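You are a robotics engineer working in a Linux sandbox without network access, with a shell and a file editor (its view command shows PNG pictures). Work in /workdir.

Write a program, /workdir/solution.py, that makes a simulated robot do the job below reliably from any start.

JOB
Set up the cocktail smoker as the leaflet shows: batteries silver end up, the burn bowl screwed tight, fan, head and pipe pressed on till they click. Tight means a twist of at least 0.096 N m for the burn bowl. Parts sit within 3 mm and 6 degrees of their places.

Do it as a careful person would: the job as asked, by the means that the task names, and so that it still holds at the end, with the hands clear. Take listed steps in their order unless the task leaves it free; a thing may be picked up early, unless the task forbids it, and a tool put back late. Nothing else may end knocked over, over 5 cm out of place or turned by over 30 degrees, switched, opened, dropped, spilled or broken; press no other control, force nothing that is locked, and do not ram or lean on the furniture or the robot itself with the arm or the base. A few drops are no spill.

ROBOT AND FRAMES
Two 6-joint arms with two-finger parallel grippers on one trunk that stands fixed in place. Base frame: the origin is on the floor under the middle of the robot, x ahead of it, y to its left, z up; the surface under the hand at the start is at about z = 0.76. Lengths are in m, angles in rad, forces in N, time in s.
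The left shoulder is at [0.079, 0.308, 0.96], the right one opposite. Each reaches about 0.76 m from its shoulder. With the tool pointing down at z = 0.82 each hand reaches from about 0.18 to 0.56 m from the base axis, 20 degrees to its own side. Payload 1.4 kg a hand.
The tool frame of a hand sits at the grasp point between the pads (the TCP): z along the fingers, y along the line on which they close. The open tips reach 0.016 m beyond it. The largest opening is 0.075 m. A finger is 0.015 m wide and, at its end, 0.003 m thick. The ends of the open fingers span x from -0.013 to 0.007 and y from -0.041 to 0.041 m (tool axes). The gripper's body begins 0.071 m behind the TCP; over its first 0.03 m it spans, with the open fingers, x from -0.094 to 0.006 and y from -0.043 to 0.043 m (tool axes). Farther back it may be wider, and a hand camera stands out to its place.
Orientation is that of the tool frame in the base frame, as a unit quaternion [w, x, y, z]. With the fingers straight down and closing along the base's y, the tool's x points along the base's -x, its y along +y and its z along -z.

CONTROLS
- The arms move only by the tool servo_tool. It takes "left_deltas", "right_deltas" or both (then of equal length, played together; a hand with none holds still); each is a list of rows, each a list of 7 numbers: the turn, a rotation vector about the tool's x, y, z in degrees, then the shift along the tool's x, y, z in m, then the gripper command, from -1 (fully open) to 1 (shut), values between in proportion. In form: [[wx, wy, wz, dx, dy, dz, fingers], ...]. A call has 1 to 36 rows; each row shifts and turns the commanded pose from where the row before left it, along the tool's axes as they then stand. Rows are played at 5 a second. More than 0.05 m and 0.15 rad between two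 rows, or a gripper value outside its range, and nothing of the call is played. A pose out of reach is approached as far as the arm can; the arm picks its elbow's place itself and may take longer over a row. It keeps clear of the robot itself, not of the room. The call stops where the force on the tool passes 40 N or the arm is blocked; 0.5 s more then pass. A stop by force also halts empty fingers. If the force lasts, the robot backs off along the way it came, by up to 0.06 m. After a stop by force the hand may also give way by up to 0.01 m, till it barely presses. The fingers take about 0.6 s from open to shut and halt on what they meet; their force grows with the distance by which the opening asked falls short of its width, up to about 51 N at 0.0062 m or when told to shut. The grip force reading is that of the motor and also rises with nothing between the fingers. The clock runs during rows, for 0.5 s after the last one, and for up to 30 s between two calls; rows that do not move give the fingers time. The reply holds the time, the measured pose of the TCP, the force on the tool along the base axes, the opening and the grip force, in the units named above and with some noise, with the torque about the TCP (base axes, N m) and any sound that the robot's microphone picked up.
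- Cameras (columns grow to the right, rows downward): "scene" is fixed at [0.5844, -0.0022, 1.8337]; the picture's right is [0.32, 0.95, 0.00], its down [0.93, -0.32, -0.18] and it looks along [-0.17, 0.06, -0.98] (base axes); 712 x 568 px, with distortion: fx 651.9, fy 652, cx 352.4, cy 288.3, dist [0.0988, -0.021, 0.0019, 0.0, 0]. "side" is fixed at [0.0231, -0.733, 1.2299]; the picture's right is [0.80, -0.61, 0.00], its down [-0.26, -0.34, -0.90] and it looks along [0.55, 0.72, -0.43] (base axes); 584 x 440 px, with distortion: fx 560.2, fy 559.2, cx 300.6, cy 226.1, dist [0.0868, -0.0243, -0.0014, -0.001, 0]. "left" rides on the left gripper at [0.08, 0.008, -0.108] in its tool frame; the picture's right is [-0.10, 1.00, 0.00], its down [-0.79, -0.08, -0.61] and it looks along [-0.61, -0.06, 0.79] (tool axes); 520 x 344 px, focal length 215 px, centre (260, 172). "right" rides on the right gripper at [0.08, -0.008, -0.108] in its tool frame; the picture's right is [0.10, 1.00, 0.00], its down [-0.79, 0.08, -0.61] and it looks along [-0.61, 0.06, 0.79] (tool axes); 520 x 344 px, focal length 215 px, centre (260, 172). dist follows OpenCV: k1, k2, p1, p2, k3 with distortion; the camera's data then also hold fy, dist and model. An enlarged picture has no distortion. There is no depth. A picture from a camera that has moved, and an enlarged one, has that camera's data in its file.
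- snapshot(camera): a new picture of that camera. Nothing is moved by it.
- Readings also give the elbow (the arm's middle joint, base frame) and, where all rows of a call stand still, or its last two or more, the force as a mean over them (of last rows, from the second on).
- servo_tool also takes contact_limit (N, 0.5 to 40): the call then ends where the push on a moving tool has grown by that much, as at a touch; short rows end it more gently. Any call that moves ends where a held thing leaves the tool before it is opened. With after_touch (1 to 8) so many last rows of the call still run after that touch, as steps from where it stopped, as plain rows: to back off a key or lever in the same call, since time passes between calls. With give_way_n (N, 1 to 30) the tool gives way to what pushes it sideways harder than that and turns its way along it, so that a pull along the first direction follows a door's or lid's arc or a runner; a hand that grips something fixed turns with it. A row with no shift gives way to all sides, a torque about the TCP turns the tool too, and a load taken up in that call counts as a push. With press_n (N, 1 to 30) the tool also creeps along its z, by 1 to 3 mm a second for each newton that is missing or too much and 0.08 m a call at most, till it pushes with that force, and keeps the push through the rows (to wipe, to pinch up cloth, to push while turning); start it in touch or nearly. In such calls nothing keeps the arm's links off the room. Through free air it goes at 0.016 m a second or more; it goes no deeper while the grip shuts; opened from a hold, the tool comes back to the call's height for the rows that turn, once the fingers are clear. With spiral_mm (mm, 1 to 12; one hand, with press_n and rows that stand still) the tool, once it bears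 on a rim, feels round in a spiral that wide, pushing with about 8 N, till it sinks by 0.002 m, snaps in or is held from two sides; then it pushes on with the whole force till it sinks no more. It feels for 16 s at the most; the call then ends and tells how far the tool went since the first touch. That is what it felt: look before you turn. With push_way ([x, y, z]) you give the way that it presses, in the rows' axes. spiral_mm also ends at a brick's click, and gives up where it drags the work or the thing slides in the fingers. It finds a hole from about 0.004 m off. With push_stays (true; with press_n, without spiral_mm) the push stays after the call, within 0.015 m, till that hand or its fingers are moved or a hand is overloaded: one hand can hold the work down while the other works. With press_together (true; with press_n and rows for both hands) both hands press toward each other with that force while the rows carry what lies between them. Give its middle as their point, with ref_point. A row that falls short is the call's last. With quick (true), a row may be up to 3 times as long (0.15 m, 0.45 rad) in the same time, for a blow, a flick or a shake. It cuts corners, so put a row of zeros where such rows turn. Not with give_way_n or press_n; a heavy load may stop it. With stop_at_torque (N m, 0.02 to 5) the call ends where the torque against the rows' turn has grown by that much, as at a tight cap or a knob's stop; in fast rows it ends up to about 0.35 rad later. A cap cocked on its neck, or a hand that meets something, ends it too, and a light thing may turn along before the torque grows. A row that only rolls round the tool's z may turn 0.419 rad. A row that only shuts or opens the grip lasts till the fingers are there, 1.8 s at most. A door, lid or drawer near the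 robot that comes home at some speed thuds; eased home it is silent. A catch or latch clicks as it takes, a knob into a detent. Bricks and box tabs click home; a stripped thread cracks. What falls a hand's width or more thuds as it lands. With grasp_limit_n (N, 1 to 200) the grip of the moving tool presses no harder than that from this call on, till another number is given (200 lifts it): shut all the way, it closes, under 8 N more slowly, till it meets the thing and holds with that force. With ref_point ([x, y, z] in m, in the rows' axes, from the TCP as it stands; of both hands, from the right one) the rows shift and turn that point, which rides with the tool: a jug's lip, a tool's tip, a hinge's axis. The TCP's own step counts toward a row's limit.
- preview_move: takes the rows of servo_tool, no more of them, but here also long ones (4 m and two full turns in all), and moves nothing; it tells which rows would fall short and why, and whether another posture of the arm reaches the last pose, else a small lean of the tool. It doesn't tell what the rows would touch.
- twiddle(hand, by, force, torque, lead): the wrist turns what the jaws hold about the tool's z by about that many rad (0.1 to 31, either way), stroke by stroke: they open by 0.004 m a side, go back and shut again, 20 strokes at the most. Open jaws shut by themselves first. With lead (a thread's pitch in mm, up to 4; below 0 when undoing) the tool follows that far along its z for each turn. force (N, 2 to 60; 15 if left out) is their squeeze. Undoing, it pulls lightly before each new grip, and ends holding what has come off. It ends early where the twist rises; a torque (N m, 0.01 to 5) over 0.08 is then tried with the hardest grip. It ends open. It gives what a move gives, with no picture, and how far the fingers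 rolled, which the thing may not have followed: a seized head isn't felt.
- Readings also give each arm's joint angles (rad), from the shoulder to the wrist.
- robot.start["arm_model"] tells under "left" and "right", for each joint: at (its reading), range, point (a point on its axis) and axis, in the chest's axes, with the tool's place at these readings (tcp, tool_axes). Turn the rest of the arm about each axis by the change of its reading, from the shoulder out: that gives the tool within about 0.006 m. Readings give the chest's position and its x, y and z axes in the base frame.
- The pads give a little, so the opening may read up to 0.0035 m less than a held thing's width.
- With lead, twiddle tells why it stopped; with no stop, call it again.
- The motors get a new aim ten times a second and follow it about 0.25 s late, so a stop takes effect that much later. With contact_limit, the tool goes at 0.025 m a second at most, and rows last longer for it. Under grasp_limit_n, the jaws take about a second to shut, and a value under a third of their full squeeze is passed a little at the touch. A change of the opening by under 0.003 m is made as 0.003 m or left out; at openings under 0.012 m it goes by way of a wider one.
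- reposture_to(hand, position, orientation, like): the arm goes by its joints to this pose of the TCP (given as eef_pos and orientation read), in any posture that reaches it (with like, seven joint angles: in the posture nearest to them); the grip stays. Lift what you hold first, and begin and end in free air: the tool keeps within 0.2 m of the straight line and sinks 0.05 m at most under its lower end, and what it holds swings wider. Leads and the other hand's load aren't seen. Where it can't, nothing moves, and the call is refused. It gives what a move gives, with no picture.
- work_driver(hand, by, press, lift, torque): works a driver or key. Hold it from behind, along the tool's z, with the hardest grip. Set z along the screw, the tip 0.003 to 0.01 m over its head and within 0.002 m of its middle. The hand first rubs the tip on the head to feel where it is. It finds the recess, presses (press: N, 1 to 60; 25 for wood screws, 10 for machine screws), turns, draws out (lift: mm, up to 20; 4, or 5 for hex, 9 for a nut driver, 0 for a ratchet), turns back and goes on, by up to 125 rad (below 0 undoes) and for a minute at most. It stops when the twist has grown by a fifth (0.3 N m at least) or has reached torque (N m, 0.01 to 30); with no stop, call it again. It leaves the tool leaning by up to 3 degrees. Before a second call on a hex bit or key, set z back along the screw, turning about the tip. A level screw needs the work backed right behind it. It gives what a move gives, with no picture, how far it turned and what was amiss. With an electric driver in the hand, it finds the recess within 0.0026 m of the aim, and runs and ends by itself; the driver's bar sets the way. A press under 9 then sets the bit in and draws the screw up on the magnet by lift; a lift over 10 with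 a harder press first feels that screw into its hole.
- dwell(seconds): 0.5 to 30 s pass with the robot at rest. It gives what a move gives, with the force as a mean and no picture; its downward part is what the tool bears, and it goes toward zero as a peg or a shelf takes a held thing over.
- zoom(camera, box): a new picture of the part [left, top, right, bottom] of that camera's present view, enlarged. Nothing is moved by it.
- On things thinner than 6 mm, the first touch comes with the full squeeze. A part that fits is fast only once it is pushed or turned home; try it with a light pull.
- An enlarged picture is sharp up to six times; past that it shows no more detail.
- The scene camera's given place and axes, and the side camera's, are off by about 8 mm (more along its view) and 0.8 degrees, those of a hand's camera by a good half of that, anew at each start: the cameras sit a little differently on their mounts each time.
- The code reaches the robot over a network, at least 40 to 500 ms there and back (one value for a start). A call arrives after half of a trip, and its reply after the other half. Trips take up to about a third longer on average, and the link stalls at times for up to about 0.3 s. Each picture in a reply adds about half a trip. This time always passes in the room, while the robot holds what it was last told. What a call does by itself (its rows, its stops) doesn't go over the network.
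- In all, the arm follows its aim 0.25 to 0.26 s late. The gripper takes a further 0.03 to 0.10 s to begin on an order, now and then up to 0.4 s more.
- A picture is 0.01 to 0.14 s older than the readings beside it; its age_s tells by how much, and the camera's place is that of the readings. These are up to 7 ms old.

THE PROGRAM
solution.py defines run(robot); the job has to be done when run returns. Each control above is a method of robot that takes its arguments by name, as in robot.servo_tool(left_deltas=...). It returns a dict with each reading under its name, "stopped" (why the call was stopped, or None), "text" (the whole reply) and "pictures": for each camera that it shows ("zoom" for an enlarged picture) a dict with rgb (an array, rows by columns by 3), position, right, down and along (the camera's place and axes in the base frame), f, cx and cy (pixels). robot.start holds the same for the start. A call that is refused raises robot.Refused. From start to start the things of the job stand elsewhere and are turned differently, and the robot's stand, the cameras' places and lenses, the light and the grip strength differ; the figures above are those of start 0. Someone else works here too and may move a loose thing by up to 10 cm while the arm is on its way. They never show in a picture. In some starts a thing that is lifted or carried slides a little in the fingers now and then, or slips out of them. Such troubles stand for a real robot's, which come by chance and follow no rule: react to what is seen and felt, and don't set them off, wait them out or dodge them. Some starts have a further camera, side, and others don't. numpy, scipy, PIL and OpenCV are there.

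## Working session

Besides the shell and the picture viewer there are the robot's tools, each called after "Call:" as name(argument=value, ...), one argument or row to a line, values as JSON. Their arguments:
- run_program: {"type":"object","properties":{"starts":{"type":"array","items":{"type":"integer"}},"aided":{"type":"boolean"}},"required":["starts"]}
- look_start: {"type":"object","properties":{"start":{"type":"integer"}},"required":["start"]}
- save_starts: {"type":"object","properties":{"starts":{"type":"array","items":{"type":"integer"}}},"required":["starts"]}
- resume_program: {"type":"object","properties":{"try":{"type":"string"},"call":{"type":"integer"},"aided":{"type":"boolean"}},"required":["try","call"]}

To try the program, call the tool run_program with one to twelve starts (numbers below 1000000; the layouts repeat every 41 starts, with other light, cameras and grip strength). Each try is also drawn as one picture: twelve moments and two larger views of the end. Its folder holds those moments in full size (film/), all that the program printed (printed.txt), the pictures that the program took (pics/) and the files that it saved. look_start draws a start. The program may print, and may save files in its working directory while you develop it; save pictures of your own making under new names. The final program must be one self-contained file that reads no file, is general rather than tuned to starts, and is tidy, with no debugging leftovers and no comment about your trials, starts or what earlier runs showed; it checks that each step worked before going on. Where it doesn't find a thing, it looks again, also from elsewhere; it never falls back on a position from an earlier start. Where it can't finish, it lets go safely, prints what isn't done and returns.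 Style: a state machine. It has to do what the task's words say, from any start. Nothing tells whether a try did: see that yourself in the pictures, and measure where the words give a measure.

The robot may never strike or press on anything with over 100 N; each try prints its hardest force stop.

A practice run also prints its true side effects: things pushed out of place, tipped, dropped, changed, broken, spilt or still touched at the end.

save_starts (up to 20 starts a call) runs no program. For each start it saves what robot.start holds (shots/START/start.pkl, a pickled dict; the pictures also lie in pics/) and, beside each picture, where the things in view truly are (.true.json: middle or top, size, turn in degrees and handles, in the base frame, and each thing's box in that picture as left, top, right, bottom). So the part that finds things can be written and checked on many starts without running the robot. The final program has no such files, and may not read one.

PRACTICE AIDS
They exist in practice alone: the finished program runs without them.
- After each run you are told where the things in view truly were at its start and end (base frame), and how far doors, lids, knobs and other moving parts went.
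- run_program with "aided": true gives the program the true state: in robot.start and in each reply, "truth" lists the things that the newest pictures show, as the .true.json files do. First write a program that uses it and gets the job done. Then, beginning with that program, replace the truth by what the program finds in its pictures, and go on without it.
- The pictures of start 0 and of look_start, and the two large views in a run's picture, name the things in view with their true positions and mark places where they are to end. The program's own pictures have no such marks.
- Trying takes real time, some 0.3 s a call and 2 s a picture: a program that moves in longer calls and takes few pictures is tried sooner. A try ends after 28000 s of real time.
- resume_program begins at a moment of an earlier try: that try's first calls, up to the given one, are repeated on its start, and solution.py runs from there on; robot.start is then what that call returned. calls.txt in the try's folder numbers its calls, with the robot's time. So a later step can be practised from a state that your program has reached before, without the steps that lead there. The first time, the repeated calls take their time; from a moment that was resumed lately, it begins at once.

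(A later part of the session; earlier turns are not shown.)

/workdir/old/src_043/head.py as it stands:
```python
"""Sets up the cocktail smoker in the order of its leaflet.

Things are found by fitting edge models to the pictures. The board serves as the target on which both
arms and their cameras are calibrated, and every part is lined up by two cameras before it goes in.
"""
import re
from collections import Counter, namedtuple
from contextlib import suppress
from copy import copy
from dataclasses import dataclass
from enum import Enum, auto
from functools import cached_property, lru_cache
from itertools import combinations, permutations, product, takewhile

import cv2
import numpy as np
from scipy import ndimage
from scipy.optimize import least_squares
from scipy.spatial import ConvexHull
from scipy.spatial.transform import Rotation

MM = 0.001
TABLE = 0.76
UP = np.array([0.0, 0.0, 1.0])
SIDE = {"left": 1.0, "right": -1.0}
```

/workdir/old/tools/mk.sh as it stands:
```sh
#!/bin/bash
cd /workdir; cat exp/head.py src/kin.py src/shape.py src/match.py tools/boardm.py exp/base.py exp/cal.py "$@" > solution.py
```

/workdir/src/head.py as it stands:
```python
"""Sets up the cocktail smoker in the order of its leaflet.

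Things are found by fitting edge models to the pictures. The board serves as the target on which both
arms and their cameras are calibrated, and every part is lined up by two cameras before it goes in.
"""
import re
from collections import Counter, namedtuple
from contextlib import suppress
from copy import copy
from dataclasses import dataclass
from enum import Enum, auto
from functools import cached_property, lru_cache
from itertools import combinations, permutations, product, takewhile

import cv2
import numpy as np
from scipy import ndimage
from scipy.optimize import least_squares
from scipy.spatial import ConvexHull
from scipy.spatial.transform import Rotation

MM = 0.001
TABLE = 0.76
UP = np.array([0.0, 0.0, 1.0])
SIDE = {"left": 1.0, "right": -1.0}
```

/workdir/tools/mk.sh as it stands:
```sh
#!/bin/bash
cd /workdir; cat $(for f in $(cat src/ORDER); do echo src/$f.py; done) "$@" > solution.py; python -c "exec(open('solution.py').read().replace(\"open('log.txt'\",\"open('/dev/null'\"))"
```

```bash
cd /workdir && tools/mk.sh && grep -n "" runs/045_start64/log.txt | sed -n '/call 690/,$p' | head -5; grep -n "==" runs/045_start64/log.txt | grep bowl | head -40
```

```text
265:== approach ['bowl'] t 1055.3 real 1922 call 627
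269:== grasp ['bowl'] t 1068.4 real 1935 call 631
272:== carry ['bowl'] t 1080.3 real 1949 call 636
277:== lost ['bowl'] t 1090.2 real 1967 call 639
278:== find ['bowl'] t 1092.2 real 1968 call 640
283:== approach ['bowl'] t 1100.9 real 1991 call 651
287:== grasp ['bowl'] t 1117.1 real 2007 call 655
290:== carry ['bowl'] t 1128.6 real 2019 call 660
291:== lost ['bowl'] t 1137.3 real 2034 call 662
292:== find ['bowl'] t 1139.4 real 2036 call 663
309:== approach ['bowl'] t 1191.8 real 2168 call 704
314:== grasp ['bowl'] t 1216.6 real 2208 call 709
317:== approach ['bowl'] t 1246.9 real 2288 call 720
322:== grasp ['bowl'] t 1254.5 real 2301 call 725
325:== approach ['bowl'] t 1283.7 real 2361 call 736
330:== grasp ['bowl'] t 1290.9 real 2374 call 741
333:== approach ['bowl'] t 1320.1 real 2434 call 752
338:== grasp ['bowl'] t 1327.1 real 2445 call 757
341:== approach ['bowl'] t 1356.5 real 2503 call 768
346:== grasp ['bowl'] t 1364.3 real 2515 call 773
349:== approach ['bowl'] t 1394.0 real 2574 call 784
354:== grasp ['bowl'] t 1401.7 real 2586 call 789
357:== approach ['bowl'] t 1431.4 real 2652 call 800
362:== grasp ['bowl'] t 1438.9 real 2666 call 805
365:== approach ['bowl'] t 1468.5 real 2730 call 816
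370:== grasp ['bowl'] t 1476.2 real 2745 call 821
373:== approach ['bowl'] t 1505.6 real 2815 call 832
378:== grasp ['bowl'] t 1513.2 real 2829 call 837
381:== approach ['bowl'] t 1542.8 real 2898 call 848
386:== grasp ['bowl'] t 1551.1 real 2912 call 853
389:== give_up ['bowl'] t 1581.5 real 2982 call 864
```

```bash
cd /workdir && cat src/shape.py src/match.py
```

```text
# ---------------------------------------------------------------- edge models, built in millimetres

PLAIN, WARM, BLUE, GREY = (0, 0, 0), (1, 0, -1), (-1, 0, 1), (-1, -0.3, 0.3)
GOLD, LIGHT, SHADE = (0.4, 0.6, -1), (1, 0.5, -0.5), (-1, -0.8, -0.6)


def circle(r, count):
    """Points and outward normals round a circle."""
    a = (np.arange(count) + 0.5) / count * 2 * np.pi
    out = np.c_[np.cos(a), np.sin(a), 0 * a]
    return r * out, out


def oblong(a, b, corner, count):
    """Points and outward normals round a rectangle of half sides a, b; count per side and per corner."""
    points, normals = [], []
    for k, (u, v, n) in enumerate([(a, b, count[1]), (b, a, count[0])] * 2):
        along = ((np.arange(n) + 0.5) / n * 2 - 1) * (v - corner)
        arc = circle(1, 4 * count[2])[1][:count[2]]
        at = np.vstack([np.c_[np.full(n, u), along, np.zeros(n)], [u - corner, v - corner, 0] + corner * arc])
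        points.append(at @ rz(k * np.pi / 2).T)
        normals.append(np.vstack([np.tile([1.0, 0, 0], (n, 1)), arc]) @ rz(k * np.pi / 2).T)
    return np.vstack(points), np.vstack(normals)


def corners(*values):
    return np.array(list(product(*values)), float)


def hull(points):
    """Face planes, in metres, of the convex solid round points in millimetres."""
    return np.unique(np.round(ConvexHull(np.asarray(points) * MM).equations, 6), axis=0)


class Shape:
    """The edges that a camera can see of a thing, and the convex solids that make up its bulk.

    An edge's tint is the mix of log red, green and blue that is higher on its inner side than on its outer.
    """

    def __init__(self):
        self.edges, self.opaque, self.bulk, self.members = [], [], [], [self]

    def crease(self, points, outer, inner, mode, tint=PLAIN, fillet=0.0):
        """Edge between two faces. It counts where "any" face shows, "both" do, or one alone ("outline")."""
        outer, inner = (np.broadcast_to(unit(face), points.shape) for face in (outer, inner))
        tangent, middle = unit(np.cross(outer, inner)), outer + inner
        core = points - fillet * middle / (1 + dots(outer, inner))[:, None]

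        def seen(eye):
            ray = unit(eye - points)
            a, b = dots(outer, ray), dots(inner, ray)
            normal, outline = unit(np.cross(tangent, ray)), a * b < 0
            normal *= np.sign(dots(normal, np.where(outline[:, None], middle, outer - inner)))[:, None]
            shows = {"any": np.maximum(a, b) > 0.03, "both": np.minimum(a, b) > 0.05, "outline": outline}[mode]
            return core + fillet * np.where(outline[:, None], normal, unit(middle)), normal, shows

        self.edges.append((seen, tint))

    def rim(self, loop, at, slopes, mode, tint=PLAIN, fillet=0.0):
        """Level edge along a loop; slopes are its faces' normals, in degrees above the outward level."""
        points, out = loop
        self.crease(points + at, *(np.cos(s) * out + np.sin(s) * UP for s in np.radians(slopes)), mode, tint, fillet)

    def uprights(self, x, a, b, heights, tint, fillet=0.0):
        for sx, sy in product((1, -1), repeat=2):
            self.crease(corners([x + sx * a], [sy * b], heights), [sx, 0, 0], [0, sy, 0], "outline", tint, fillet)

    def wire(self, points, tangent, outward, tint=PLAIN):
        """Edge that is always part of the outline."""
        def seen(eye):
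            normal = unit(np.cross(tangent, eye - points))
            return points, normal * np.sign(normal @ outward)[:, None], np.ones(len(points), bool)

        self.edges.append((seen, tint))

    def lathe(self, x, r, z, tint=PLAIN, slope=0.0):
        """Outline of a turned surface about the upright at x, with radii r at heights z."""
        r, z, slope = (np.tile(v, 2) for v in np.broadcast_arrays(r, z, slope))
        side = np.repeat([1, -1], len(z) // 2)

        def seen(eye):
            c = (r - np.tan(slope) * (eye[2] - z)) / max(np.hypot(eye[0] - x, eye[1]), 1e-9)
            a = np.arctan2(eye[1], eye[0] - x) + side * np.arccos(np.clip(c, -1, 1))
            normal = np.c_[np.cos(a) * np.cos(slope), np.sin(a) * np.cos(slope), np.sin(slope)]
            return np.c_[x + r * np.cos(a), r * np.sin(a), z], normal, np.abs(c) < 0.97

        self.edges.append((seen, tint))

    def tube(self, line, r, count, tint):
        """Round tube along a polyline in the plane of x and z."""
        for a, b in zip(line, line[1:]):
            ring = circle(r, 8)[0] @ [[0, 1, 0], np.cross(unit(b - a), [0, 1, 0]), UP]
            self.solid(np.vstack([a + ring, b + ring]))
        length = np.r_[0, np.cumsum(np.linalg.norm(np.diff(line, axis=0), axis=1))]
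        centre = np.array([np.interp(np.linspace(1, length[-1] - 1, count), length, v) for v in line.T]).T
        centre, tangent = np.tile(centre, (2, 1)), np.tile(unit(np.gradient(centre, axis=0)), (2, 1))
        side = np.repeat([1, -1], count)[:, None]

        def seen(eye):
            ray = eye - centre
            across = ray - tangent * dots(ray, tangent)[:, None]
            c = np.minimum(r / np.linalg.norm(across, axis=1), 1)[:, None]
            normal = unit(across) * c + unit(np.cross(tangent, across)) * side * np.sqrt(1 - c * c)
            return centre + r * normal, normal, np.abs(dots(unit(ray), tangent)) < 0.93

        self.edges.append((seen, tint))

    def ball(self, centre, r, count):
        def seen(eye):
            w = unit(eye - centre)
            u = unit(np.cross(w, [0.3, 0.5, 0.1]))
            c = r / np.linalg.norm(eye - centre)
            normal = circle(1, count)[0] @ [u, np.cross(w, u), w] * np.sqrt(1 - c * c) + c * w
            return centre + r * normal, normal, np.ones(count, bool)

        self.edges.append((seen, PLAIN))
        self.solid(centre + r * np.vstack([circle(np.cos(a), 12)[0] + np.sin(a) * UP for a in np.linspace(-1.4, 1.4, 7)]))

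    def solid(self, points, clear=False):
        """Convex bulk round the points; it hides what lies behind it unless it is clear."""
        self.bulk.append(np.asarray(points, float))
        if not clear:
            self.opaque.append(hull(points))

    def prism(self, points, at, z0, z1, clear=False):
        self.solid(np.vstack([points + [*at, z0], points + [*at, z1]]), clear)

    def plate(self, a, b, corner, height, fillet, count):
        """Wooden plate with round corners."""
        loop = oblong(a, b, corner, count)
        self.rim(loop, (0, 0, height), (0, 90), "outline", WARM, fillet)
        self.rim(loop, (0, 0, 0), (0, -90), "outline", WARM, fillet)
        self.prism(oblong(a - 1, b - 1, corner, (2, 2, 2))[0], (0, 0), 2, height - 1.5)

    def boss(self, x, r, z0, z1, tint, count=28):
        """Upright cylinder that stands on a face."""
        self.lathe(x, r, np.linspace(z0 + 1, z1 - 1, 10), tint)
        self.rim(circle(r, count), (x, 0, z1), (0, 90), "outline", tint)
        self.rim(circle(r, count), (x, 0, z1), (0, 90), "both")
        self.rim(circle(r, count), (x, 0, z0), (0, 90), "both", tint)
        self.prism(circle(r, 16)[0], (x, 0), z0, z1)

    def socket(self, x, r, z0, z1):
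        """Wooden sleeve that stands on a plate."""
        self.lathe(x, r, np.arange(z0 + 2, z1, 2.5))
        self.rim(circle(r, 24), (x, 0, z1), (0, 90), "any")
        self.rim(circle(r - 3, 20), (x, 0, z1), (180, 90), "any")
        self.rim(circle(r, 24), (x, 0, z0), (0, 90), "both")
        self.prism(circle(r, 12)[0], (x, 0), z0, z1)

    @staticmethod
    def joined(members):
        """One shape made of several, each given with its pose."""
        whole = Shape()
        for shape, T in members:
            at = pose(T[:3, :3], T[:3, 3] / MM)

            def carry(seen, at=at):
                def carried(eye):
                    points, normals, shows = seen(apply(inv(at), eye))
                    return apply(at, points), normals @ at[:3, :3].T, shows
                return carried

            whole.edges += [(carry(seen), tint) for seen, tint in shape.edges]
            whole.opaque += [planes @ inv(T) for planes in shape.opaque]
            whole.bulk += [apply(at, points) for points in shape.bulk]
            whole.members.append(shape)
        return whole

    @cached_property
    def points(self):
        """Corners of the bulk in metres."""
        return np.vstack(self.bulk) * MM

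    @cached_property
    def box(self):
        return np.array([self.points.min(0), self.points.max(0)])

    @cached_property
    def middle(self):
        return self.box.mean(0)

    @cached_property
    def hulls(self):
        return [hull(points) for points in self.bulk]

    def distance(self, points, most):
        """How near the points come to the bulk, up to most."""
        points = points[np.maximum(self.box[0] - points, points - self.box[1]).max(1) < most]
        if len(points):
            most = min(most, *((points @ planes[:, :3].T + planes[:, 3]).max(1).min() for planes in self.hulls))
        return most

    def hides(self, eye, points, margin):
        """Which of the points lie behind a solid, other than one that houses the eye."""
        hidden = np.zeros(len(points), bool)
        for planes in self.opaque:
            start = planes[:, :3] @ eye + planes[:, 3] - margin
            if start.max() < 0.015:
                continue
            rate = (points - eye) @ planes[:, :3].T
            t = -start / np.where(np.abs(rate) < 1e-12, 1e-12, rate)
            hidden |= np.where(rate < 0, t, 0).max(1) < np.where(rate >= 0, t, 1).min(1).clip(None, 1)
        return hidden

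    def outline(self, eye):
        """Edge points in metres, their normals across the line of sight, whether each shows, and their tints."""
        parts = [seen(eye / MM) for seen, _ in self.edges]
        points, normals, shows = (np.concatenate(x) for x in zip(*parts))
        shows[shows] = ~self.hides(eye, points[shows] * MM, -0.4 * MM)
        tints = np.repeat([tint for _, tint in self.edges], [len(part[0]) for part in parts], axis=0)
        return points * MM, normals, shows, tints


# ---------------------------------------------------------------- fitting edge models to pictures

Trace = namedtuple("Trace", "pixels normals slopes tints scale")
Fit = namedtuple("Fit", "pose cov support count misfit")


def camera_pose(picture):
    u, _, vt = np.linalg.svd(np.c_[picture["right"], picture["down"], picture["along"]])
    return pose(u @ vt, picture["position"])


class View:
    """A picture without distortion, the pose of its camera, and the shapes known to block it."""

    def __init__(self, picture, camera):
        self.rgb = picture["rgb"].astype(np.float32)
        self.f, self.centre = picture["f"], np.array([picture["cx"], picture["cy"]]) - 0.5
        self.size = np.array(self.rgb.shape[1::-1])
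        self.camera, self.blockers, self.maps = camera, [], {}

    @property
    def eye(self):
        return self.camera[:3, 3]

    def matte(self):
        """The same view with all brightness evened out, in which a glossy thing shows by its colour."""
        view, level = copy(self), np.log(self.rgb + 25)
        view.rgb, view.maps = 110 * np.exp(2 * (level - level.mean(2, keepdims=True))) - 25, {}
        return view

    def project(self, points):
        c = apply(inv(self.camera), points)
        return self.centre + self.f * c[..., :2] / np.maximum(c[..., 2:], 1e-3)

    def ray(self, pixel):
        return unit(self.camera[:3, :3] @ [*(pixel - self.centre) / self.f, 1])

    def inside(self, pixels, border=2):
        return ((pixels >= border) & (pixels <= self.size - 1 - border)).all(-1)

    def colours(self, pixels):
        flat = np.asarray(pixels, np.float32).reshape(len(pixels), -1, 2)
        got = cv2.remap(self.rgb, flat, None, cv2.INTER_LINEAR, borderMode=cv2.BORDER_REPLICATE)
        return got.reshape(*np.shape(pixels)[:-1], 3)

    def trace(self, shape, T, border=2, blocked=True):
        """Pixels and picture normals of the shape's visible edges, and how a twist of T shifts them."""
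        points, normals, shows, tints = shape.outline(apply(inv(T), self.eye))
        C = inv(self.camera) @ T
        c = apply(C, points)
        pixels = self.centre + self.f * c[:, :2] / np.maximum(c[:, 2:], 1e-3)
        shows &= (c[:, 2] > 0.02) & self.inside(pixels, border)
        for blocker, B in self.blockers if blocked else ():
            if blocker not in shape.members:
                shows[shows] = ~blocker.hides(apply(inv(B), self.eye), apply(inv(B) @ T, points[shows]), 0.3 * MM)
        points, normals, scale = points[shows], normals[shows], self.f / c[shows, 2]
        across = (normals @ C[:3, :3].T)[:, :2]
        slopes = np.c_[np.cross(points, normals), normals] * (scale / np.linalg.norm(across, axis=1))[:, None]
        return Trace(pixels[shows], unit(across), slopes, tints[shows], scale)

    def share(self, shape, T):
        """How much of the shape's outline is in the picture and not blocked."""
        return len(self.trace(shape, T).pixels) / (1 + len(self.trace(shape, T, -1000, blocked=False).pixels))

    def edges_near(self, trace, reach):
        """For each traced point, the offsets along its normal of the four best colour steps, and their weights."""
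        steps = np.arange(-reach - 3, reach + 4)
        along = np.c_[-trace.normals[:, 1], trace.normals[:, 0]]
        line = trace.pixels[:, None] + steps[:, None] * trace.normals[:, None]
        colour = np.mean([self.colours(line + k * along[:, None]) for k in (-2, -1, 0, 1, 2)], 0)
        slope = ndimage.gaussian_filter1d(colour, 1.0, 1, order=1)
        contrast = slope / (ndimage.gaussian_filter1d(colour, 2.0, 1) + 25)
        size, weight = np.linalg.norm(slope, axis=2), np.linalg.norm(contrast, axis=2)
        weight = weight ** 2 / (weight ** 2 + 0.04 ** 2) * (0.5 + 0.5 * weight / (weight + 0.15))
        weight *= np.where(dots(contrast, trace.tints[:, None]) > 0, 0.15, 1.0)
        a, b, c = size[:, 2:-4], size[:, 3:-3], size[:, 4:-2]
        weight = np.where((b > a) & (b >= c) & self.inside(line[:, 3:-3]), weight[:, 3:-3], 0)
        offset = steps[3:-3] + np.clip(0.5 * (a - c) / np.minimum(a - 2 * b + c, -1e-6), -0.5, 0.5)
        best = np.argsort(-weight, 1)[:, :4]
        return np.take_along_axis(offset, best, 1), np.take_along_axis(weight, best, 1)

    def responses(self, tint, shrink):
        """How well each place of the shrunk picture suits an edge of this tint, for each of 16 directions."""
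        if (tint, shrink) not in self.maps:
            small = cv2.resize(self.rgb, None, fx=1 / shrink, fy=1 / shrink, interpolation=cv2.INTER_AREA)
            small = np.log(cv2.GaussianBlur(small, (0, 0), 0.7) + 25)
            gx, gy = (cv2.Sobel(small, cv2.CV_32F, *d) / 8 for d in ((1, 0), (0, 1)))
            if any(tint):
                gx, gy = (-(g @ np.float32(unit(tint)))[..., None] for g in (gx, gy))
            total = (gx ** 2 + gy ** 2).sum(2)
            strength, maps = np.sqrt(total) / (np.sqrt(total) + 0.04), []
            for a in np.arange(16) * np.pi / 8:
                g = np.float32(np.cos(a)) * gx + np.float32(np.sin(a)) * gy
                power = ((np.maximum(g, 0) if any(tint) else g) ** 2).sum(2)
                fit = cv2.dilate((power / (total + 1e-9)) ** 3 * strength, np.ones((3, 3), np.uint8))
                maps.append(np.uint8(255 * cv2.GaussianBlur(fit, (0, 0), 1.0)))
            self.maps[tint, shrink] = np.array(maps)
        return self.maps[tint, shrink]


def sweep(view, shape, poses, reach, grain, best=4, grounded=None):
    """The best few distinct poses among those given, each slid by up to reach across the picture in steps of grain.

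    They swing round the camera; or, given a function that sets a pose on its ground or refuses it, they slide level.
    """
    found, level = [], grounded is not None
    if not poses:
        return found
    scale = view.f / max(np.median([apply(inv(view.camera), T[:3, 3])[2] for T in poses]), 0.05)
    shrink = max(int(round(grain * scale)), 1)
    n = int(reach * scale / shrink) + 1
    for T in poses:
        trace = view.trace(shape, T, -n * shrink, blocked=len(poses) < 30)
        if len(trace.pixels) < 12:
            continue
        cells = np.round((trace.pixels + 0.5) / shrink - 0.5).astype(int)
        bins = np.round(np.arctan2(trace.normals[:, 1], trace.normals[:, 0]) * 8 / np.pi).astype(int) % 16
        score = np.zeros((2 * n + 1, 2 * n + 1), np.int32)
        for (u, v), b, tint in zip(cells.tolist(), bins, trace.tints.tolist()):
            top, left = max(n - v, 0), max(n - u, 0)
            part = view.responses(tuple(tint), shrink)[b, v - n + top:max(v + n + 1, 0), u - n + left:max(u + n + 1, 0)]
            score[top:top + part.shape[0], left:left + part.shape[1]] += part
        middle = apply(T, shape.middle)
        pixel = view.project(middle) if level else trace.pixels.mean(0)
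        for _ in range(2):
            v, u = np.unravel_index(score.argmax(), score.shape)
            ray = view.ray(pixel + shrink * np.array([u - n, v - n]))
            if not level:
                found.append((score[v, u] / len(bins), turned(T, rot(np.cross(view.ray(pixel), ray)), view.eye)))
            elif ray[2] < -0.05:
                found.append((score[v, u] / len(bins), moved(T, view.eye + ray * (middle - view.eye)[2] / ray[2] - middle)))
            score[max(v - 4, 0):v + 5, max(u - 4, 0):u + 5] = 0
    tried, kept = [], []
    for _, T in sorted(found, key=lambda x: -x[0]):
        if len(kept) < best and all(gap(T, K)[0] > 3 * grain or gap(T, K)[1] > 0.2 for K in tried):
            S = grounded(T) if level else T
            if S is not None:
                tried.append(T)
                kept.append(S)
    return kept


def refine(views, shape, T, cov, reach, prior=None, rounds=3):
    """Pulls the pose T onto the edges in the views, within reach, under a prior pose of covariance cov."""
    prior, stiffness = T if prior is None else prior, np.linalg.inv(cov)
    for k in range(rounds):
        found = []
        for view in views:
            trace = view.trace(shape, T)
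            if len(trace.pixels):
                span = max(reach * np.median(trace.scale) / 2 ** k, 3.0)
                offset, weight = view.edges_near(trace, int(min(span * 1.3, 45)) + 1)
                found.append((trace.slopes, offset, weight, np.full((len(offset), 1), span / 2)))
        if sum(len(f[0]) for f in found) < 12:
            return Fit(T, cov, 0.0, 0, 0.0)
        slopes, offsets, weights, widths = map(np.concatenate, zip(*found))
        drift, x = untwist(inv(prior) @ T), np.zeros(6)
        for step in range(12):
            width = np.maximum(widths * 0.85 ** step, 0.8)
            likely = weights * np.exp(-0.5 * ((offsets - (slopes @ x)[:, None]) / width) ** 2)
            share = likely / (likely.sum(1, keepdims=True) + 0.08) / (2 * width) ** 2
            info = slopes.T @ (slopes * share.sum(1, keepdims=True))
            x = np.linalg.solve(info + stiffness, slopes.T @ (share * offsets).sum(1) - stiffness @ drift)
        T = T @ twist(x)
    support = (np.minimum(weights * 2, 1) * np.exp(-0.5 * ((offsets - (slopes @ x)[:, None]) / 1.2) ** 2)).max(1)
    drift = untwist(inv(prior) @ T)
    return Fit(T, np.linalg.inv(info + stiffness), support.mean(), len(support), np.sqrt(drift @ stiffness @ drift))


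def best_fit(fits):
    return max(fits, key=lambda fit: fit.support, default=Fit(np.eye(4), np.eye(6), 0.0, 0, 0.0))


def mosaic(tiles):
    """One picture from enlarged parts of the same camera's view."""
    f = np.mean([tile["f"] for tile in tiles])
    spans = np.array([[(np.array(corner) - [t["cx"], t["cy"]]) * f / t["f"] for corner in ((0, 0), t["rgb"].shape[1::-1])]
                      for t in tiles])
    centre = -spans[:, 0].min(0)
    size = tuple(int(v) for v in spans[:, 1].max(0) + centre)
    rgb = np.zeros((size[1], size[0], 3), np.uint8)
    for tile, span in zip(tiles, spans):
        k = f / tile["f"]
        warp = np.c_[k * np.eye(2), span[0] + centre + (k - 1) / 2]
        cv2.warpAffine(tile["rgb"], warp, size, rgb, cv2.INTER_LINEAR, cv2.BORDER_TRANSPARENT)
    return {"rgb": rgb, "f": f, "cx": centre[0], "cy": centre[1]}
```

```bash
cd /workdir && sed -n 262,392p runs/045_start64/log.txt | cut -c1-200; awk '$1>=704 && $1<=740' runs/045_start64/trace.txt | cut -c1-220
```

```text
== check ['head'] t 1053.5 real 1912 call 618
  grip (75.0,) 75.1 0.0
  locate head 0.73 304 moved [-1.2 -0.4 0.6 deg | 0.2 0.0 -0.5 mm] goal [-1.2 -0.4 0.6 deg | 0.2 0.0 -0.5 mm] 2
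== approach ['bowl'] t 1055.3 real 1922 call 627
  plan ('right', '2.4', '(-10 25)', '(24 25)') None
  locate bowl 0.89 116 moved [-0.9 0.4 0.0 deg | -2.1 -8.0 -3.5 mm] 1
  locate bowl 0.86 118 moved [-0.7 0.5 0.0 deg | -0.3 0.2 -0.3 mm] 1
== grasp ['bowl'] t 1068.4 real 1935 call 631
  settle True [0.94 0.26 1.43]
  grip (0, 35) 25.9 35.2
== carry ['bowl'] t 1080.3 real 1949 call 636
  DROP bowl 0.66 [ 462.42 -200.84  902.18]
   !! right None ['heard: thud']
  grip (32.9,) 32.9 0.0
  grip (0,) 0.0 46.0
== lost ['bowl'] t 1090.2 real 1967 call 639
== find ['bowl'] t 1092.2 real 1968 call 640
  spot (1, 1, 1.5, 0.55) 0.84 105 [ 461.78 -201.46  758.94] 0
  spot (1, 1, 1.5, 0.55) 0.73 139 [ 464.27 -204.46  759.46] 0
  spot (360, 12, 1.5, 0.6) 0.49 122 [ 465.23 -205.88  759.63] 128
  spot (360, 12, 1.5, 0.6) 0.56 138 [ 461.18 -206.03  759.72] 74
== approach ['bowl'] t 1100.9 real 1991 call 651
  plan ('right', '2.4', '(10 25)', '(24 25)') None
  locate bowl 0.87 117 moved [-0.5 0.2 -0.0 deg | 1.4 0.2 -3.1 mm] 1
  locate bowl 0.85 119 moved [-0.4 0.3 -0.0 deg | -0.5 -0.1 0.1 mm] 1
== grasp ['bowl'] t 1117.1 real 2007 call 655
  settle True [ 0.38 -0.1   1.35]
  grip (0, 35) 26.3 32.4
== carry ['bowl'] t 1128.6 real 2019 call 660
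== lost ['bowl'] t 1137.3 real 2034 call 662
== find ['bowl'] t 1139.4 real 2036 call 663
  spot (1, 1, 1.5, 0.55) 0.50 105 [542.48 106.14 778.87] 0
  spot (1, 1, 1.5, 0.55) 0.49 65 [ 702.18 -413.79  774.34] 0
  spot (360, 12, 1.5, 0.6) 0.62 115 [ 471.1  -165.13  759.9 ] -65
  spot (360, 12, 1.5, 0.6) 0.72 125 [ 470.38 -165.74  758.86] 27
  spot (1, 1, 1.5, 0.55) 0.54 70 [739.48 481.1  760.88] -0
  spot (1, 1, 1.5, 0.55) 0.54 130 [ 470.78 -170.13  760.01] -0
  spot (360, 12, 1.5, 0.6) 0.60 55 [756.97 498.96 758.67] -129
  spot (360, 12, 1.5, 0.6) 0.65 132 [ 469.   -170.99  757.84] 29
  spot (1, 1, 1.5, 0.55) 0.53 64 [742.13 277.04 759.87] -0
  spot (1, 1, 1.5, 0.55) 0.53 70 [ 702.33 -409.33  775.31] -0
  spot (360, 12, 1.5, 0.6) 0.60 57 [753.52 277.22 758.75] -159
  spot (360, 12, 1.5, 0.6) 0.77 128 [ 464.62 -150.9   758.51] 28
  spot (1, 1, 1.5, 0.55) 0.53 65 [ 567.52 -144.77  778.7 ] 0
  spot (1, 1, 1.5, 0.55) 0.53 131 [471.19 266.99 759.22] -0
  spot (360, 12, 1.5, 0.6) 0.50 116 [ 477.31 -160.19  759.54] -157
  spot (360, 12, 1.5, 0.6) 0.62 132 [ 469.38 -164.37  758.64] 27
== approach ['bowl'] t 1191.8 real 2168 call 704
  plan ('right', '42.5', '(28 15)', '-') None
  locate bowl 0.70 130 moved [2.1 -0.9 -0.1 deg | 4.3 -15.6 -1.4 mm] 1
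  locate bowl 0.71 130 moved [2.0 -0.9 -0.1 deg | 4.3 -15.6 -1.4 mm] 1
  locate bowl 0.69 130 moved [-0.1 0.4 -0.0 deg | 0.7 0.2 0.1 mm] 1
== grasp ['bowl'] t 1216.6 real 2208 call 709
  settle False [ 1.56  0.47 13.49]
  settle False [ 5.04  2.01 14.97]
== approach ['bowl'] t 1246.9 real 2288 call 720
  plan ('right', '43.5', '(26 35)', '-') None
  locate bowl 0.71 130 moved [-0.0 -0.5 -0.0 deg | -3.0 -0.6 2.0 mm] 1
  locate bowl 0.71 130 moved [0.0 -0.4 -0.0 deg | -2.9 -0.6 2.2 mm] 1
  locate bowl 0.59 129 moved [-0.0 -0.2 -0.0 deg | 0.4 0.5 -0.3 mm] 1
== grasp ['bowl'] t 1254.5 real 2301 call 725
  settle False [-2.68  0.14  6.49]
  settle False [-2.81  0.66  6.38]
== approach ['bowl'] t 1283.7 real 2361 call 736
  plan ('right', '46.9', '(26 35)', '-') None
  locate bowl 0.72 129 moved [-0.5 -0.4 -0.0 deg | -0.4 1.0 0.9 mm] 1
  locate bowl 0.73 130 moved [-0.4 -0.5 -0.0 deg | -0.3 1.1 1.0 mm] 1
  locate bowl 0.60 128 moved [0.9 0.2 0.0 deg | 0.7 0.8 -0.4 mm] 1
== grasp ['bowl'] t 1290.9 real 2374 call 741
  settle False [-3.48 -0.65  6.39]
  settle False [-3.03  0.11  6.61]
== approach ['bowl'] t 1320.1 real 2434 call 752
  plan ('right', '50.4', '(26 40)', '-') None
  locate bowl 0.68 129 moved [-0.7 -0.4 0.0 deg | -1.1 -2.7 0.2 mm] 1
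  locate bowl 0.69 129 moved [-0.7 -0.7 0.0 deg | -1.0 -2.7 0.3 mm] 1
  locate bowl 0.61 128 moved [0.4 -0.1 -0.0 deg | 0.4 0.7 -0.4 mm] 1
== grasp ['bowl'] t 1327.1 real 2445 call 757
  settle False [-3.91  0.18  4.19]
  settle False [-3.9   1.2   3.79]
== approach ['bowl'] t 1356.5 real 2503 call 768
  plan ('right', '53.0', '(26 35)', '-') None
  locate bowl 0.70 128 moved [-0.8 -0.3 0.0 deg | -0.1 1.3 0.8 mm] 1
  locate bowl 0.70 128 moved [-0.9 -0.1 0.0 deg | -0.2 1.3 0.6 mm] 1
  locate bowl 0.62 129 moved [0.6 -0.3 0.0 deg | 0.8 -1.2 -0.9 mm] 1
== grasp ['bowl'] t 1364.3 real 2515 call 773
  settle False [-1.5  -2.04  7.36]
  settle False [-1.43 -2.03  7.57]
== approach ['bowl'] t 1394.0 real 2574 call 784
  plan ('right', '55.9', '(26 35)', '-') None
  locate bowl 0.72 130 moved [-0.3 -0.8 0.0 deg | -0.3 1.6 1.0 mm] 1
  locate bowl 0.72 130 moved [-0.3 -1.0 -0.1 deg | -0.2 1.6 1.1 mm] 1
  locate bowl 0.61 128 moved [0.3 -0.2 -0.0 deg | 0.4 0.6 -0.9 mm] 1
== grasp ['bowl'] t 1401.7 real 2586 call 789
  settle False [-2.52  0.22  4.95]
  settle False [0.46 3.52 6.77]
== approach ['bowl'] t 1431.4 real 2652 call 800
  plan ('right', '59.1', '(26 35)', '-') None
  locate bowl 0.70 130 moved [-0.2 -0.3 -0.0 deg | -0.3 -1.2 0.4 mm] 1
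  locate bowl 0.69 129 moved [-0.2 -0.5 0.0 deg | -0.4 -1.2 0.4 mm] 1
  locate bowl 0.60 128 moved [0.3 -0.2 -0.0 deg | 0.6 -1.0 -0.7 mm] 1
== grasp ['bowl'] t 1438.9 real 2666 call 805
  settle False [-0.85  3.46  6.42]
  settle False [-1.6   5.63  5.95]
== approach ['bowl'] t 1468.5 real 2730 call 816
  plan ('right', '61.9', '(26 35)', '-') None
  locate bowl 0.70 130 moved [-0.0 -0.9 -0.1 deg | -0.4 1.2 0.8 mm] 1
  locate bowl 0.71 130 moved [-0.1 -0.8 -0.0 deg | -0.4 1.1 0.9 mm] 1
  locate bowl 0.60 128 moved [1.1 1.0 0.0 deg | 0.9 1.0 -0.1 mm] 1
== grasp ['bowl'] t 1476.2 real 2745 call 821
  settle False [-2.83  1.19  6.81]
  settle False [-2.96  1.51  6.62]
== approach ['bowl'] t 1505.6 real 2815 call 832
  plan ('right', '65.7', '(25 45)', '-') None
  locate bowl 0.66 128 moved [-1.4 0.0 -0.0 deg | -2.1 -2.6 -0.1 mm] 1
  locate bowl 0.66 128 moved [-1.3 0.2 -0.0 deg | -2.1 -2.6 0.0 mm] 1
  locate bowl 0.63 129 moved [1.7 -0.6 -0.0 deg | 1.7 0.5 1.4 mm] 1
== grasp ['bowl'] t 1513.2 real 2829 call 837
  settle False [-2.39 -0.59  8.32]
  settle False [-2.19 -0.48  8.43]
== approach ['bowl'] t 1542.8 real 2898 call 848
  plan ('right', '66.8', '(25 15)', '-') None
  locate bowl 0.71 131 moved [-1.4 -0.6 0.0 deg | 2.3 1.7 -3.8 mm] 1
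  locate bowl 0.70 131 moved [-1.5 -0.4 0.0 deg | 2.1 1.7 -3.9 mm] 1
  locate bowl 0.65 129 moved [-0.5 -0.4 0.0 deg | -0.3 0.7 -0.0 mm] 1
== grasp ['bowl'] t 1551.1 real 2912 call 853
  settle False [ 1.78  1.45 10.8 ]
  settle False [ 1.83  0.11 10.8 ]
== give_up ['bowl'] t 1581.5 real 2982 call 864
== approach ['glass'] t 1581.5 real 2982 call 864
  plan ('left', '3.1', '(-0 30)', '(-26 30)') None
  locate glass 0.93 141 moved [0.1 -0.3 -0.0 deg | 1.5 1.3 -4.2 mm] 1
705 approach right 10 part  lag [-10.  12.   2. -17.  -7. -12.] way [-1  1  1 -1 -1 -1] sag [-2. -2. -6.  4.  0. -1.] F [-1.7, -0.1, -0.5] M [-0.02, 0.01, -0.03] w 44.8
708 approach right 6 part  lag [ -2.  15.   9. -11.   1.   2.] way [-1  1  1 -1 -1 -1] sag [-2. -2. -6.  4.  0. -1.] F [-0.4, 0.0, 1.5] M [0.0, 0.04, -0.04] w 44.8
710 grasp right 7 part  lag [  5.  41.  15. -42.   6.   6.] way [ 1  1  1 -1  1  1] sag [-2. -2. -6.  4.  0. -1.] F [-4.9, -3.0, 8.5] M [0.62, -0.72, 0.1] w 44.8
711 grasp right 11 part  lag [  7.  45.   7. -27.  12.  12.] way [ 1  1  1 -1  1  1] sag [-2. -2. -6.  4.  0. -1.] F [-2.8, -2.1, 7.2] M [0.45, -0.46, 0.15] w 44.8
712 grasp right 11 part  lag [ 10.  54.  11. -35.  18.  16.] way [ 1  1  1 -1  1  1] sag [ 2.  9. -0. -7.  6.  7.] F [-5.4, -3.4, 10.4] M [0.8, -0.89, 0.15] w 44.8
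713 grasp right 11 part  lag [ 12.  64.  16. -45.  25.  20.] way [ 1  1  1 -1  1  1] sag [  4.  19.   4. -17.  12.  11.] F [-6.7, -4.3, 12.8] M [0.95, -1.05, 0.18] w 44.8
714 grasp right 11 part  lag [  6.  60.  10. -44.  16.   9.] way [ 1  1  1 -1  1  1] sag [-2. -2. -6.  4.  0. -1.] F [-6.2, -3.2, 10.5] M [0.8, -0.9, 0.15] w 44.8
715 grasp right 5 part  lag [  7.  44.   5. -24.  18.   7.] way [ 1  1  1 -1  1  1] sag [-2. -2. -6.  4.  0. -1.] F [-4.1, -2.6, 6.4] M [0.53, -0.58, 0.12] w 44.8
716 grasp right 11 part  lag [  8.  44.  13. -19.  20.  12.] way [ 1  1  1 -1  1  1] sag [-2. -2. -6.  4.  0. -1.] F [-4.3, -2.6, 7.9] M [0.52, -0.58, 0.1] w 44.8
717 grasp right 11 part  lag [ 12.  56.  16. -20.  31.  11.] way [ 1  1  1 -1  1  1] sag [ 2.  9.  5. -7. 11.  7.] F [-5.3, -2.9, 9.6] M [0.65, -0.68, 0.14] w 44.8
718 grasp right 11 part  lag [ 15.  65.  24. -32.  38.  13.] way [ 1  1  1 -1  1  1] sag [  7.  19.   9. -15.  22.   6.] F [-6.0, -4.6, 12.5] M [0.84, -0.86, 0.18] w 44.8
719 grasp right 11 part  lag [  7.  60.  17. -37.  19.   7.] way [ 1  1  1 -1  1  1] sag [-2. -2. -6.  4.  0. -1.] F [-5.6, -3.9, 10.4] M [0.74, -0.81, 0.1] w 44.8
720 grasp right 5 part  lag [  3. -13. -12.  11.   5.   2.] way [ 1 -1 -1  1  1  1] sag [-2. -2. -6.  4.  0. -1.] F [0.3, -1.3, -1.3] M [0.07, 0.01, -0.02] w 44.8
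721 approach right 6 part  lag [ -7. -21.  17. -14.  -8.   4.] way [-1 -1  1 -1 -1  1] sag [-2. -2. -6.  4.  0. -1.] F [1.4, 1.7, -0.4] M [-0.04, 0.04, -0.04] w 44.8
724 approach right 5 part  lag [-6. 10. -6.  9. -8. -1.] way [-1  1  1 -1 -1  1] sag [-2. -2. -6.  4.  0. -1.] F [0.0, 0.6, 1.9] M [-0.04, 0.01, 0.0] w 44.8
726 grasp right 7 part  lag [  1.  38.   1. -32.  -1.  -3.] way [ 1  1  1 -1 -1 -1] sag [-2. -2. -6.  4.  0. -1.] F [-5.2, -2.9, 9.2] M [0.17, 0.09, 0.11] w 44.8
727 grasp right 11 part  lag [  4.  39.  -5. -22.   5.  -4.] way [ 1  1  1 -1 -1 -1] sag [-2. -2. -6.  4.  0. -1.] F [-6.2, -3.5, 11.2] M [0.27, 0.06, 0.19] w 44.8
728 grasp right 11 part  lag [  6.  47.  -5. -40.  14.  -4.] way [ 1  1  1 -1 -1 -1] sag [ -1.   9. -11.  -7.  10.   1.] F [-6.2, -3.5, 12.2] M [0.3, 0.07, 0.19] w 44.8
729 grasp right 11 part  lag [  7.  56.  -7. -48.  23.  -6.] way [ 1  1  1 -1 -1 -1] sag [  1.  19. -12. -17.  19.   1.] F [-8.2, -3.9, 14.7] M [0.33, 0.13, 0.19] w 44.8
730 grasp right 8 part  lag [  5.  57.   2. -49.  21.  -4.] way [ 1  1  1 -1  1 -1] sag [-2. -2. -6.  4.  0. -1.] F [-8.4, -4.1, 16.7] M [0.41, 0.14, 0.21] w 44.8
731 grasp right 4 part  lag [  5.  36. -16. -23.  19.   1.] way [ 1  1 -1 -1  1  1] sag [-2. -2. -6.  4.  0. -1.] F [-4.4, -3.5, 9.0] M [0.19, 0.05, 0.14] w 44.8
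732 grasp right 11 part  lag [  5.  37.  -6. -20.  21.   7.] way [ 1  1  1 -1  1  1] sag [-2. -2. -6.  4.  0. -1.] F [-2.9, -2.0, 9.0] M [0.19, 0.05, 0.19] w 44.8
733 grasp right 11 part  lag [  8.  46.  -8. -35.  31.  -2.] way [ 1  1  1 -1  1  1] sag [ -0.   9. -12.  -7.  11.   2.] F [-6.6, -4.8, 11.6] M [0.31, 0.04, 0.24] w 44.8
734 grasp right 11 part  lag [  8.  55.  -7. -52.  38.  -0.] way [ 1  1  1 -1  1  1] sag [  2.  19. -14. -17.  22.  -6.] F [-8.3, -4.8, 14.5] M [0.32, 0.15, 0.24] w 44.8
735 grasp right 8 part  lag [  5.  57.  -1. -46.  23.  -0.] way [ 1  1  1 -1  1  1] sag [-2. -2. -6.  4.  0. -1.] F [-7.4, -3.7, 13.8] M [0.31, 0.02, 0.2] w 44.8
736 grasp right 6 part  lag [ -3. -10. -21.  16.   5.   4.] way [-1 -1 -1  1  1  1] sag [-2. -2. -6.  4.  0. -1.] F [2.4, 0.6, -1.7] M [-0.03, 0.03, 0.03] w 44.8
737 approach right 4 part  lag [  4.  -9. -30.  30.  11.  -6.] way [ 1 -1 -1  1  1 -1] sag [-2. -2. -6.  4.  0. -1.] F [0.9, 0.8, -1.5] M [0.01, -0.01, -0.02] w 44.8
740 approach right 5 part  lag [  0.   7.   3. -20.  -1.  -1.] way [ 1  1  1 -1  1 -1] sag [-2. -2. -6.  4.  0. -1.] F [-0.5, -0.3, 0.7] M [-0.04, 0.04, -0.05] w 44.8
```

```bash
cd /workdir && cat tmp/v.py; ls runs/045_start64/pics | awk -F_ '$1>=700 && $1<=760'
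```

```text
exec(open('/workdir/tools/env.py').read())
run,pat=sys.argv[1:3];sel=eval(sys.argv[3]) if len(sys.argv)>3 else slice(None)
es=[e for e in load(run) if pat in e['tag']]
es=[es[i] for i in sel] if isinstance(sel,(list,tuple)) else es[sel]
show(es,cols=int(sys.argv[4]) if len(sys.argv)>4 else 3,size=int(sys.argv[5]) if len(sys.argv)>5 else 440)
700_zoom.json
700_zoom.png
701_zoom.json
701_zoom.png
702_zoom.json
702_zoom.png
703_zoom.json
703_zoom.png
705_zoom.json
705_zoom.png
707_zoom.json
707_zoom.png
719_zoom.json
719_zoom.png
720_zoom.json
720_zoom.png
721_zoom.json
721_zoom.png
722_zoom.json
722_zoom.png
723_zoom.json
723_zoom.png
724_zoom.json
724_zoom.png
725_zoom.json
725_zoom.png
726_zoom.json
726_zoom.png
727_zoom.json
727_zoom.png
729_zoom.json
729_zoom.png
730_zoom.json
730_zoom.png
731_zoom.json
731_zoom.png
732_zoom.json
732_zoom.png
733_zoom.json
733_zoom.png
734_zoom.json
734_zoom.png
735_zoom.json
735_zoom.png
736_zoom.json
736_zoom.png
737_zoom.json
737_zoom.png
739_zoom.json
739_zoom.png
740_zoom.json
740_zoom.png
741_zoom.json
741_zoom.png
742_zoom.json
742_zoom.png
743_zoom.json
743_zoom.png
744_zoom.json
744_zoom.png
745_zoom.json
745_zoom.png
746_zoom.json
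746_zoom.png
747_zoom.json
747_zoom.png
749_zoom.json
749_zoom.png
750_zoom.json
750_zoom.png
751_zoom.json
751_zoom.png
752_zoom.json
752_zoom.png
753_zoom.json
753_zoom.png
754_zoom.json
754_zoom.png
755_zoom.json
755_zoom.png
756_zoom.json
756_zoom.png
757_zoom.json
757_zoom.png
760_zoom.json
760_zoom.png
```

```bash
cd /workdir && cat tools/env.py; cat tools/mont.py; python tools/mont.py tmp/a.png 3 520 runs/045_start64/pics/{719,720,721,722,723,724}_zoom.png
```

```text
import pickle,time,os,sys,json
for f in open('/workdir/src/ORDER').read().split():
    exec(compile(open('/workdir/src/'+f+'.py').read(),f+'.py','exec'))
sys.path.insert(0,'/workdir/tools')
from mont import mont
np.set_printoptions(precision=2,suppress=True,linewidth=200)
def draw(view,items,crop=None,size=None,pad=25):
    """items: (shape,T,colour)"""
    trs=[(view.trace(s,T),c) for s,T,c in items]
    im=np.uint8(np.clip(view.rgb,0,255));o=np.zeros(2);k=1
    if crop is not None:
        px=np.vstack([trs[i][0].pixels for i in crop])
        if len(px):
            c=(px.min(0)+px.max(0))/2;r=(px.max(0)-px.min(0)).max()/2+pad
            o=np.maximum(c-r,0).astype(int);e=(c+r).astype(int);im=im[o[1]:e[1],o[0]:e[0]]
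    if size:
        k=size/max(im.shape[:2]);im=cv2.resize(im,None,fx=k,fy=k,interpolation=cv2.INTER_CUBIC if k>1 else cv2.INTER_AREA)
    im=np.ascontiguousarray(im)
    for t,c in trs:
        for p in t.pixels:
            q=np.round((p-o+.5)*k-.5).astype(int)
            if 0<=q[0]<im.shape[1]-1 and 0<=q[1]<im.shape[0]-1: im[q[1]:q[1]+2,q[0]:q[0]+2]=c
    return im
NAMES={'oak pellet':'pellet','rocks glass':'glass','ice ball':'ice','smoke dome':'dome','fan wheel':'fan','smoker head':'head','burn bowl':'bowl','smoke pipe':'pipe','ice mould':'mould','smoker board':'board','leaflet':'leaflet'}
def true_poses(truth):
    out={};nb=0
    for t in truth:
        n=NAMES.get(t['name'])
        if t['name']=='battery': n=('first battery','second battery')[nb];nb+=1
        if t['name']=='parts holder': n='rack' if t['size'][2]<.04 else 'stand'
        if n is None or 'centre' not in t: continue
        out[n]=pose(rz(np.radians(t['yaw']+(180 if n=='stand' else 0))),[*t['centre'][:2],t['foot_top_z'][0]])
    if 'rack' not in out and 'pellet' in out: out['rack']=out['pellet']@shift(-52,0,-14)
    if 'stand' not in out and 'pipe' in out: out['stand']=out['pipe']@shift(0,0,-14)
    return out
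def load(run):
    out=pickle.load(open(f'/workdir/runs/{run}/views.pkl','rb'))
    for e in out:
        vs=[]
        for p in e['views']:
            v=View(p,p['camera']);v.blockers=[(SHAPES[n] if n in SHAPES else hand_shape(n),T) for n,T in p['blockers']];vs.append(v)
        e['views']=vs
    return out
def show(entries,out='tmp/a.png',cols=3,size=520,pick=None):
    ims=[]
    for e in entries:
        for k,v in enumerate(e['views']):
            if pick is None or k in pick:
                im=draw(v,[(SHAPES[n] if n in SHAPES else finger_shape(n),T,c) for (n,T),c in zip(e['fits'],[(255,0,255),(0,255,0),(0,255,255)])],None,size)
                im=np.ascontiguousarray(im[::-1,::-1]);cv2.putText(im,e['tag'],(3,14),0,.5,(255,255,0),1);ims.append(im)
    mont(ims,out,cols)
def per_edge(pairs,shape,label=''):
    """pairs: (view,T)"""
    import copy
    for k,e in enumerate(shape.edges):
        s=copy.copy(shape);s.edges=[e];sup=[];off=[];sup0=[]
        for v,T in pairs:
            b=v.blockers;v.blockers=[x for x in b if x[0] is not shape];t=v.trace(s,T);v.blockers=b
            if not len(t.pixels): continue
            o,w=v.edges_near(t,5);l=np.minimum(w*2,1)*np.exp(-.5*(o/1.2)**2);sup+=list(l.max(1))
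            j=(w*np.exp(-.5*(o/3)**2)).argmax(1);i=np.arange(len(j));ok=w[i,j]>.2;off+=list((o[i,j]/t.scale*1e3)[ok])
            o,w=v.edges_near(t._replace(tints=t.tints*0),5);sup0+=list((np.minimum(w*2,1)*np.exp(-.5*(o/1.2)**2)).max(1))
        p=e[0](np.array([100,-200,200.]))[0]
        if sup: print(label,k,'z %.1f..%.1f x %.0f..%.0f'%(p[:,2].min(),p[:,2].max(),p[:,0].min(),p[:,0].max()),e[1],'n',len(sup),'sup %.2f plain %.2f'%(np.mean(sup),np.mean(sup0)),'off',np.percentile(off,[25,50,75]) if off else '')
import sys
from PIL import Image, ImageDraw
def mont(files,out,cols=2,w=None,label=True):
    ims=[Image.open(f).convert('RGB') if isinstance(f,str) else Image.fromarray(f) for f in files]
    if w: ims=[i.resize((w,int(i.height*w/i.width)),Image.LANCZOS) for i in ims]
    W=max(i.width for i in ims);H=max(i.height for i in ims)
    rows=(len(ims)+cols-1)//cols
    M=Image.new('RGB',(W*cols,H*rows))
    for k,i in enumerate(ims):
        M.paste(i,((k%cols)*W,(k//cols)*H))
        if label and isinstance(files[k],str):
            ImageDraw.Draw(M).text(((k%cols)*W+3,(k//cols)*H+3),'/'.join(files[k].split('/')[-3::2]),fill=(255,255,0))
    M.save(out)
if __name__=='__main__':
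    mont(sys.argv[4:],sys.argv[1],int(sys.argv[2]),int(sys.argv[3]) or None)
```

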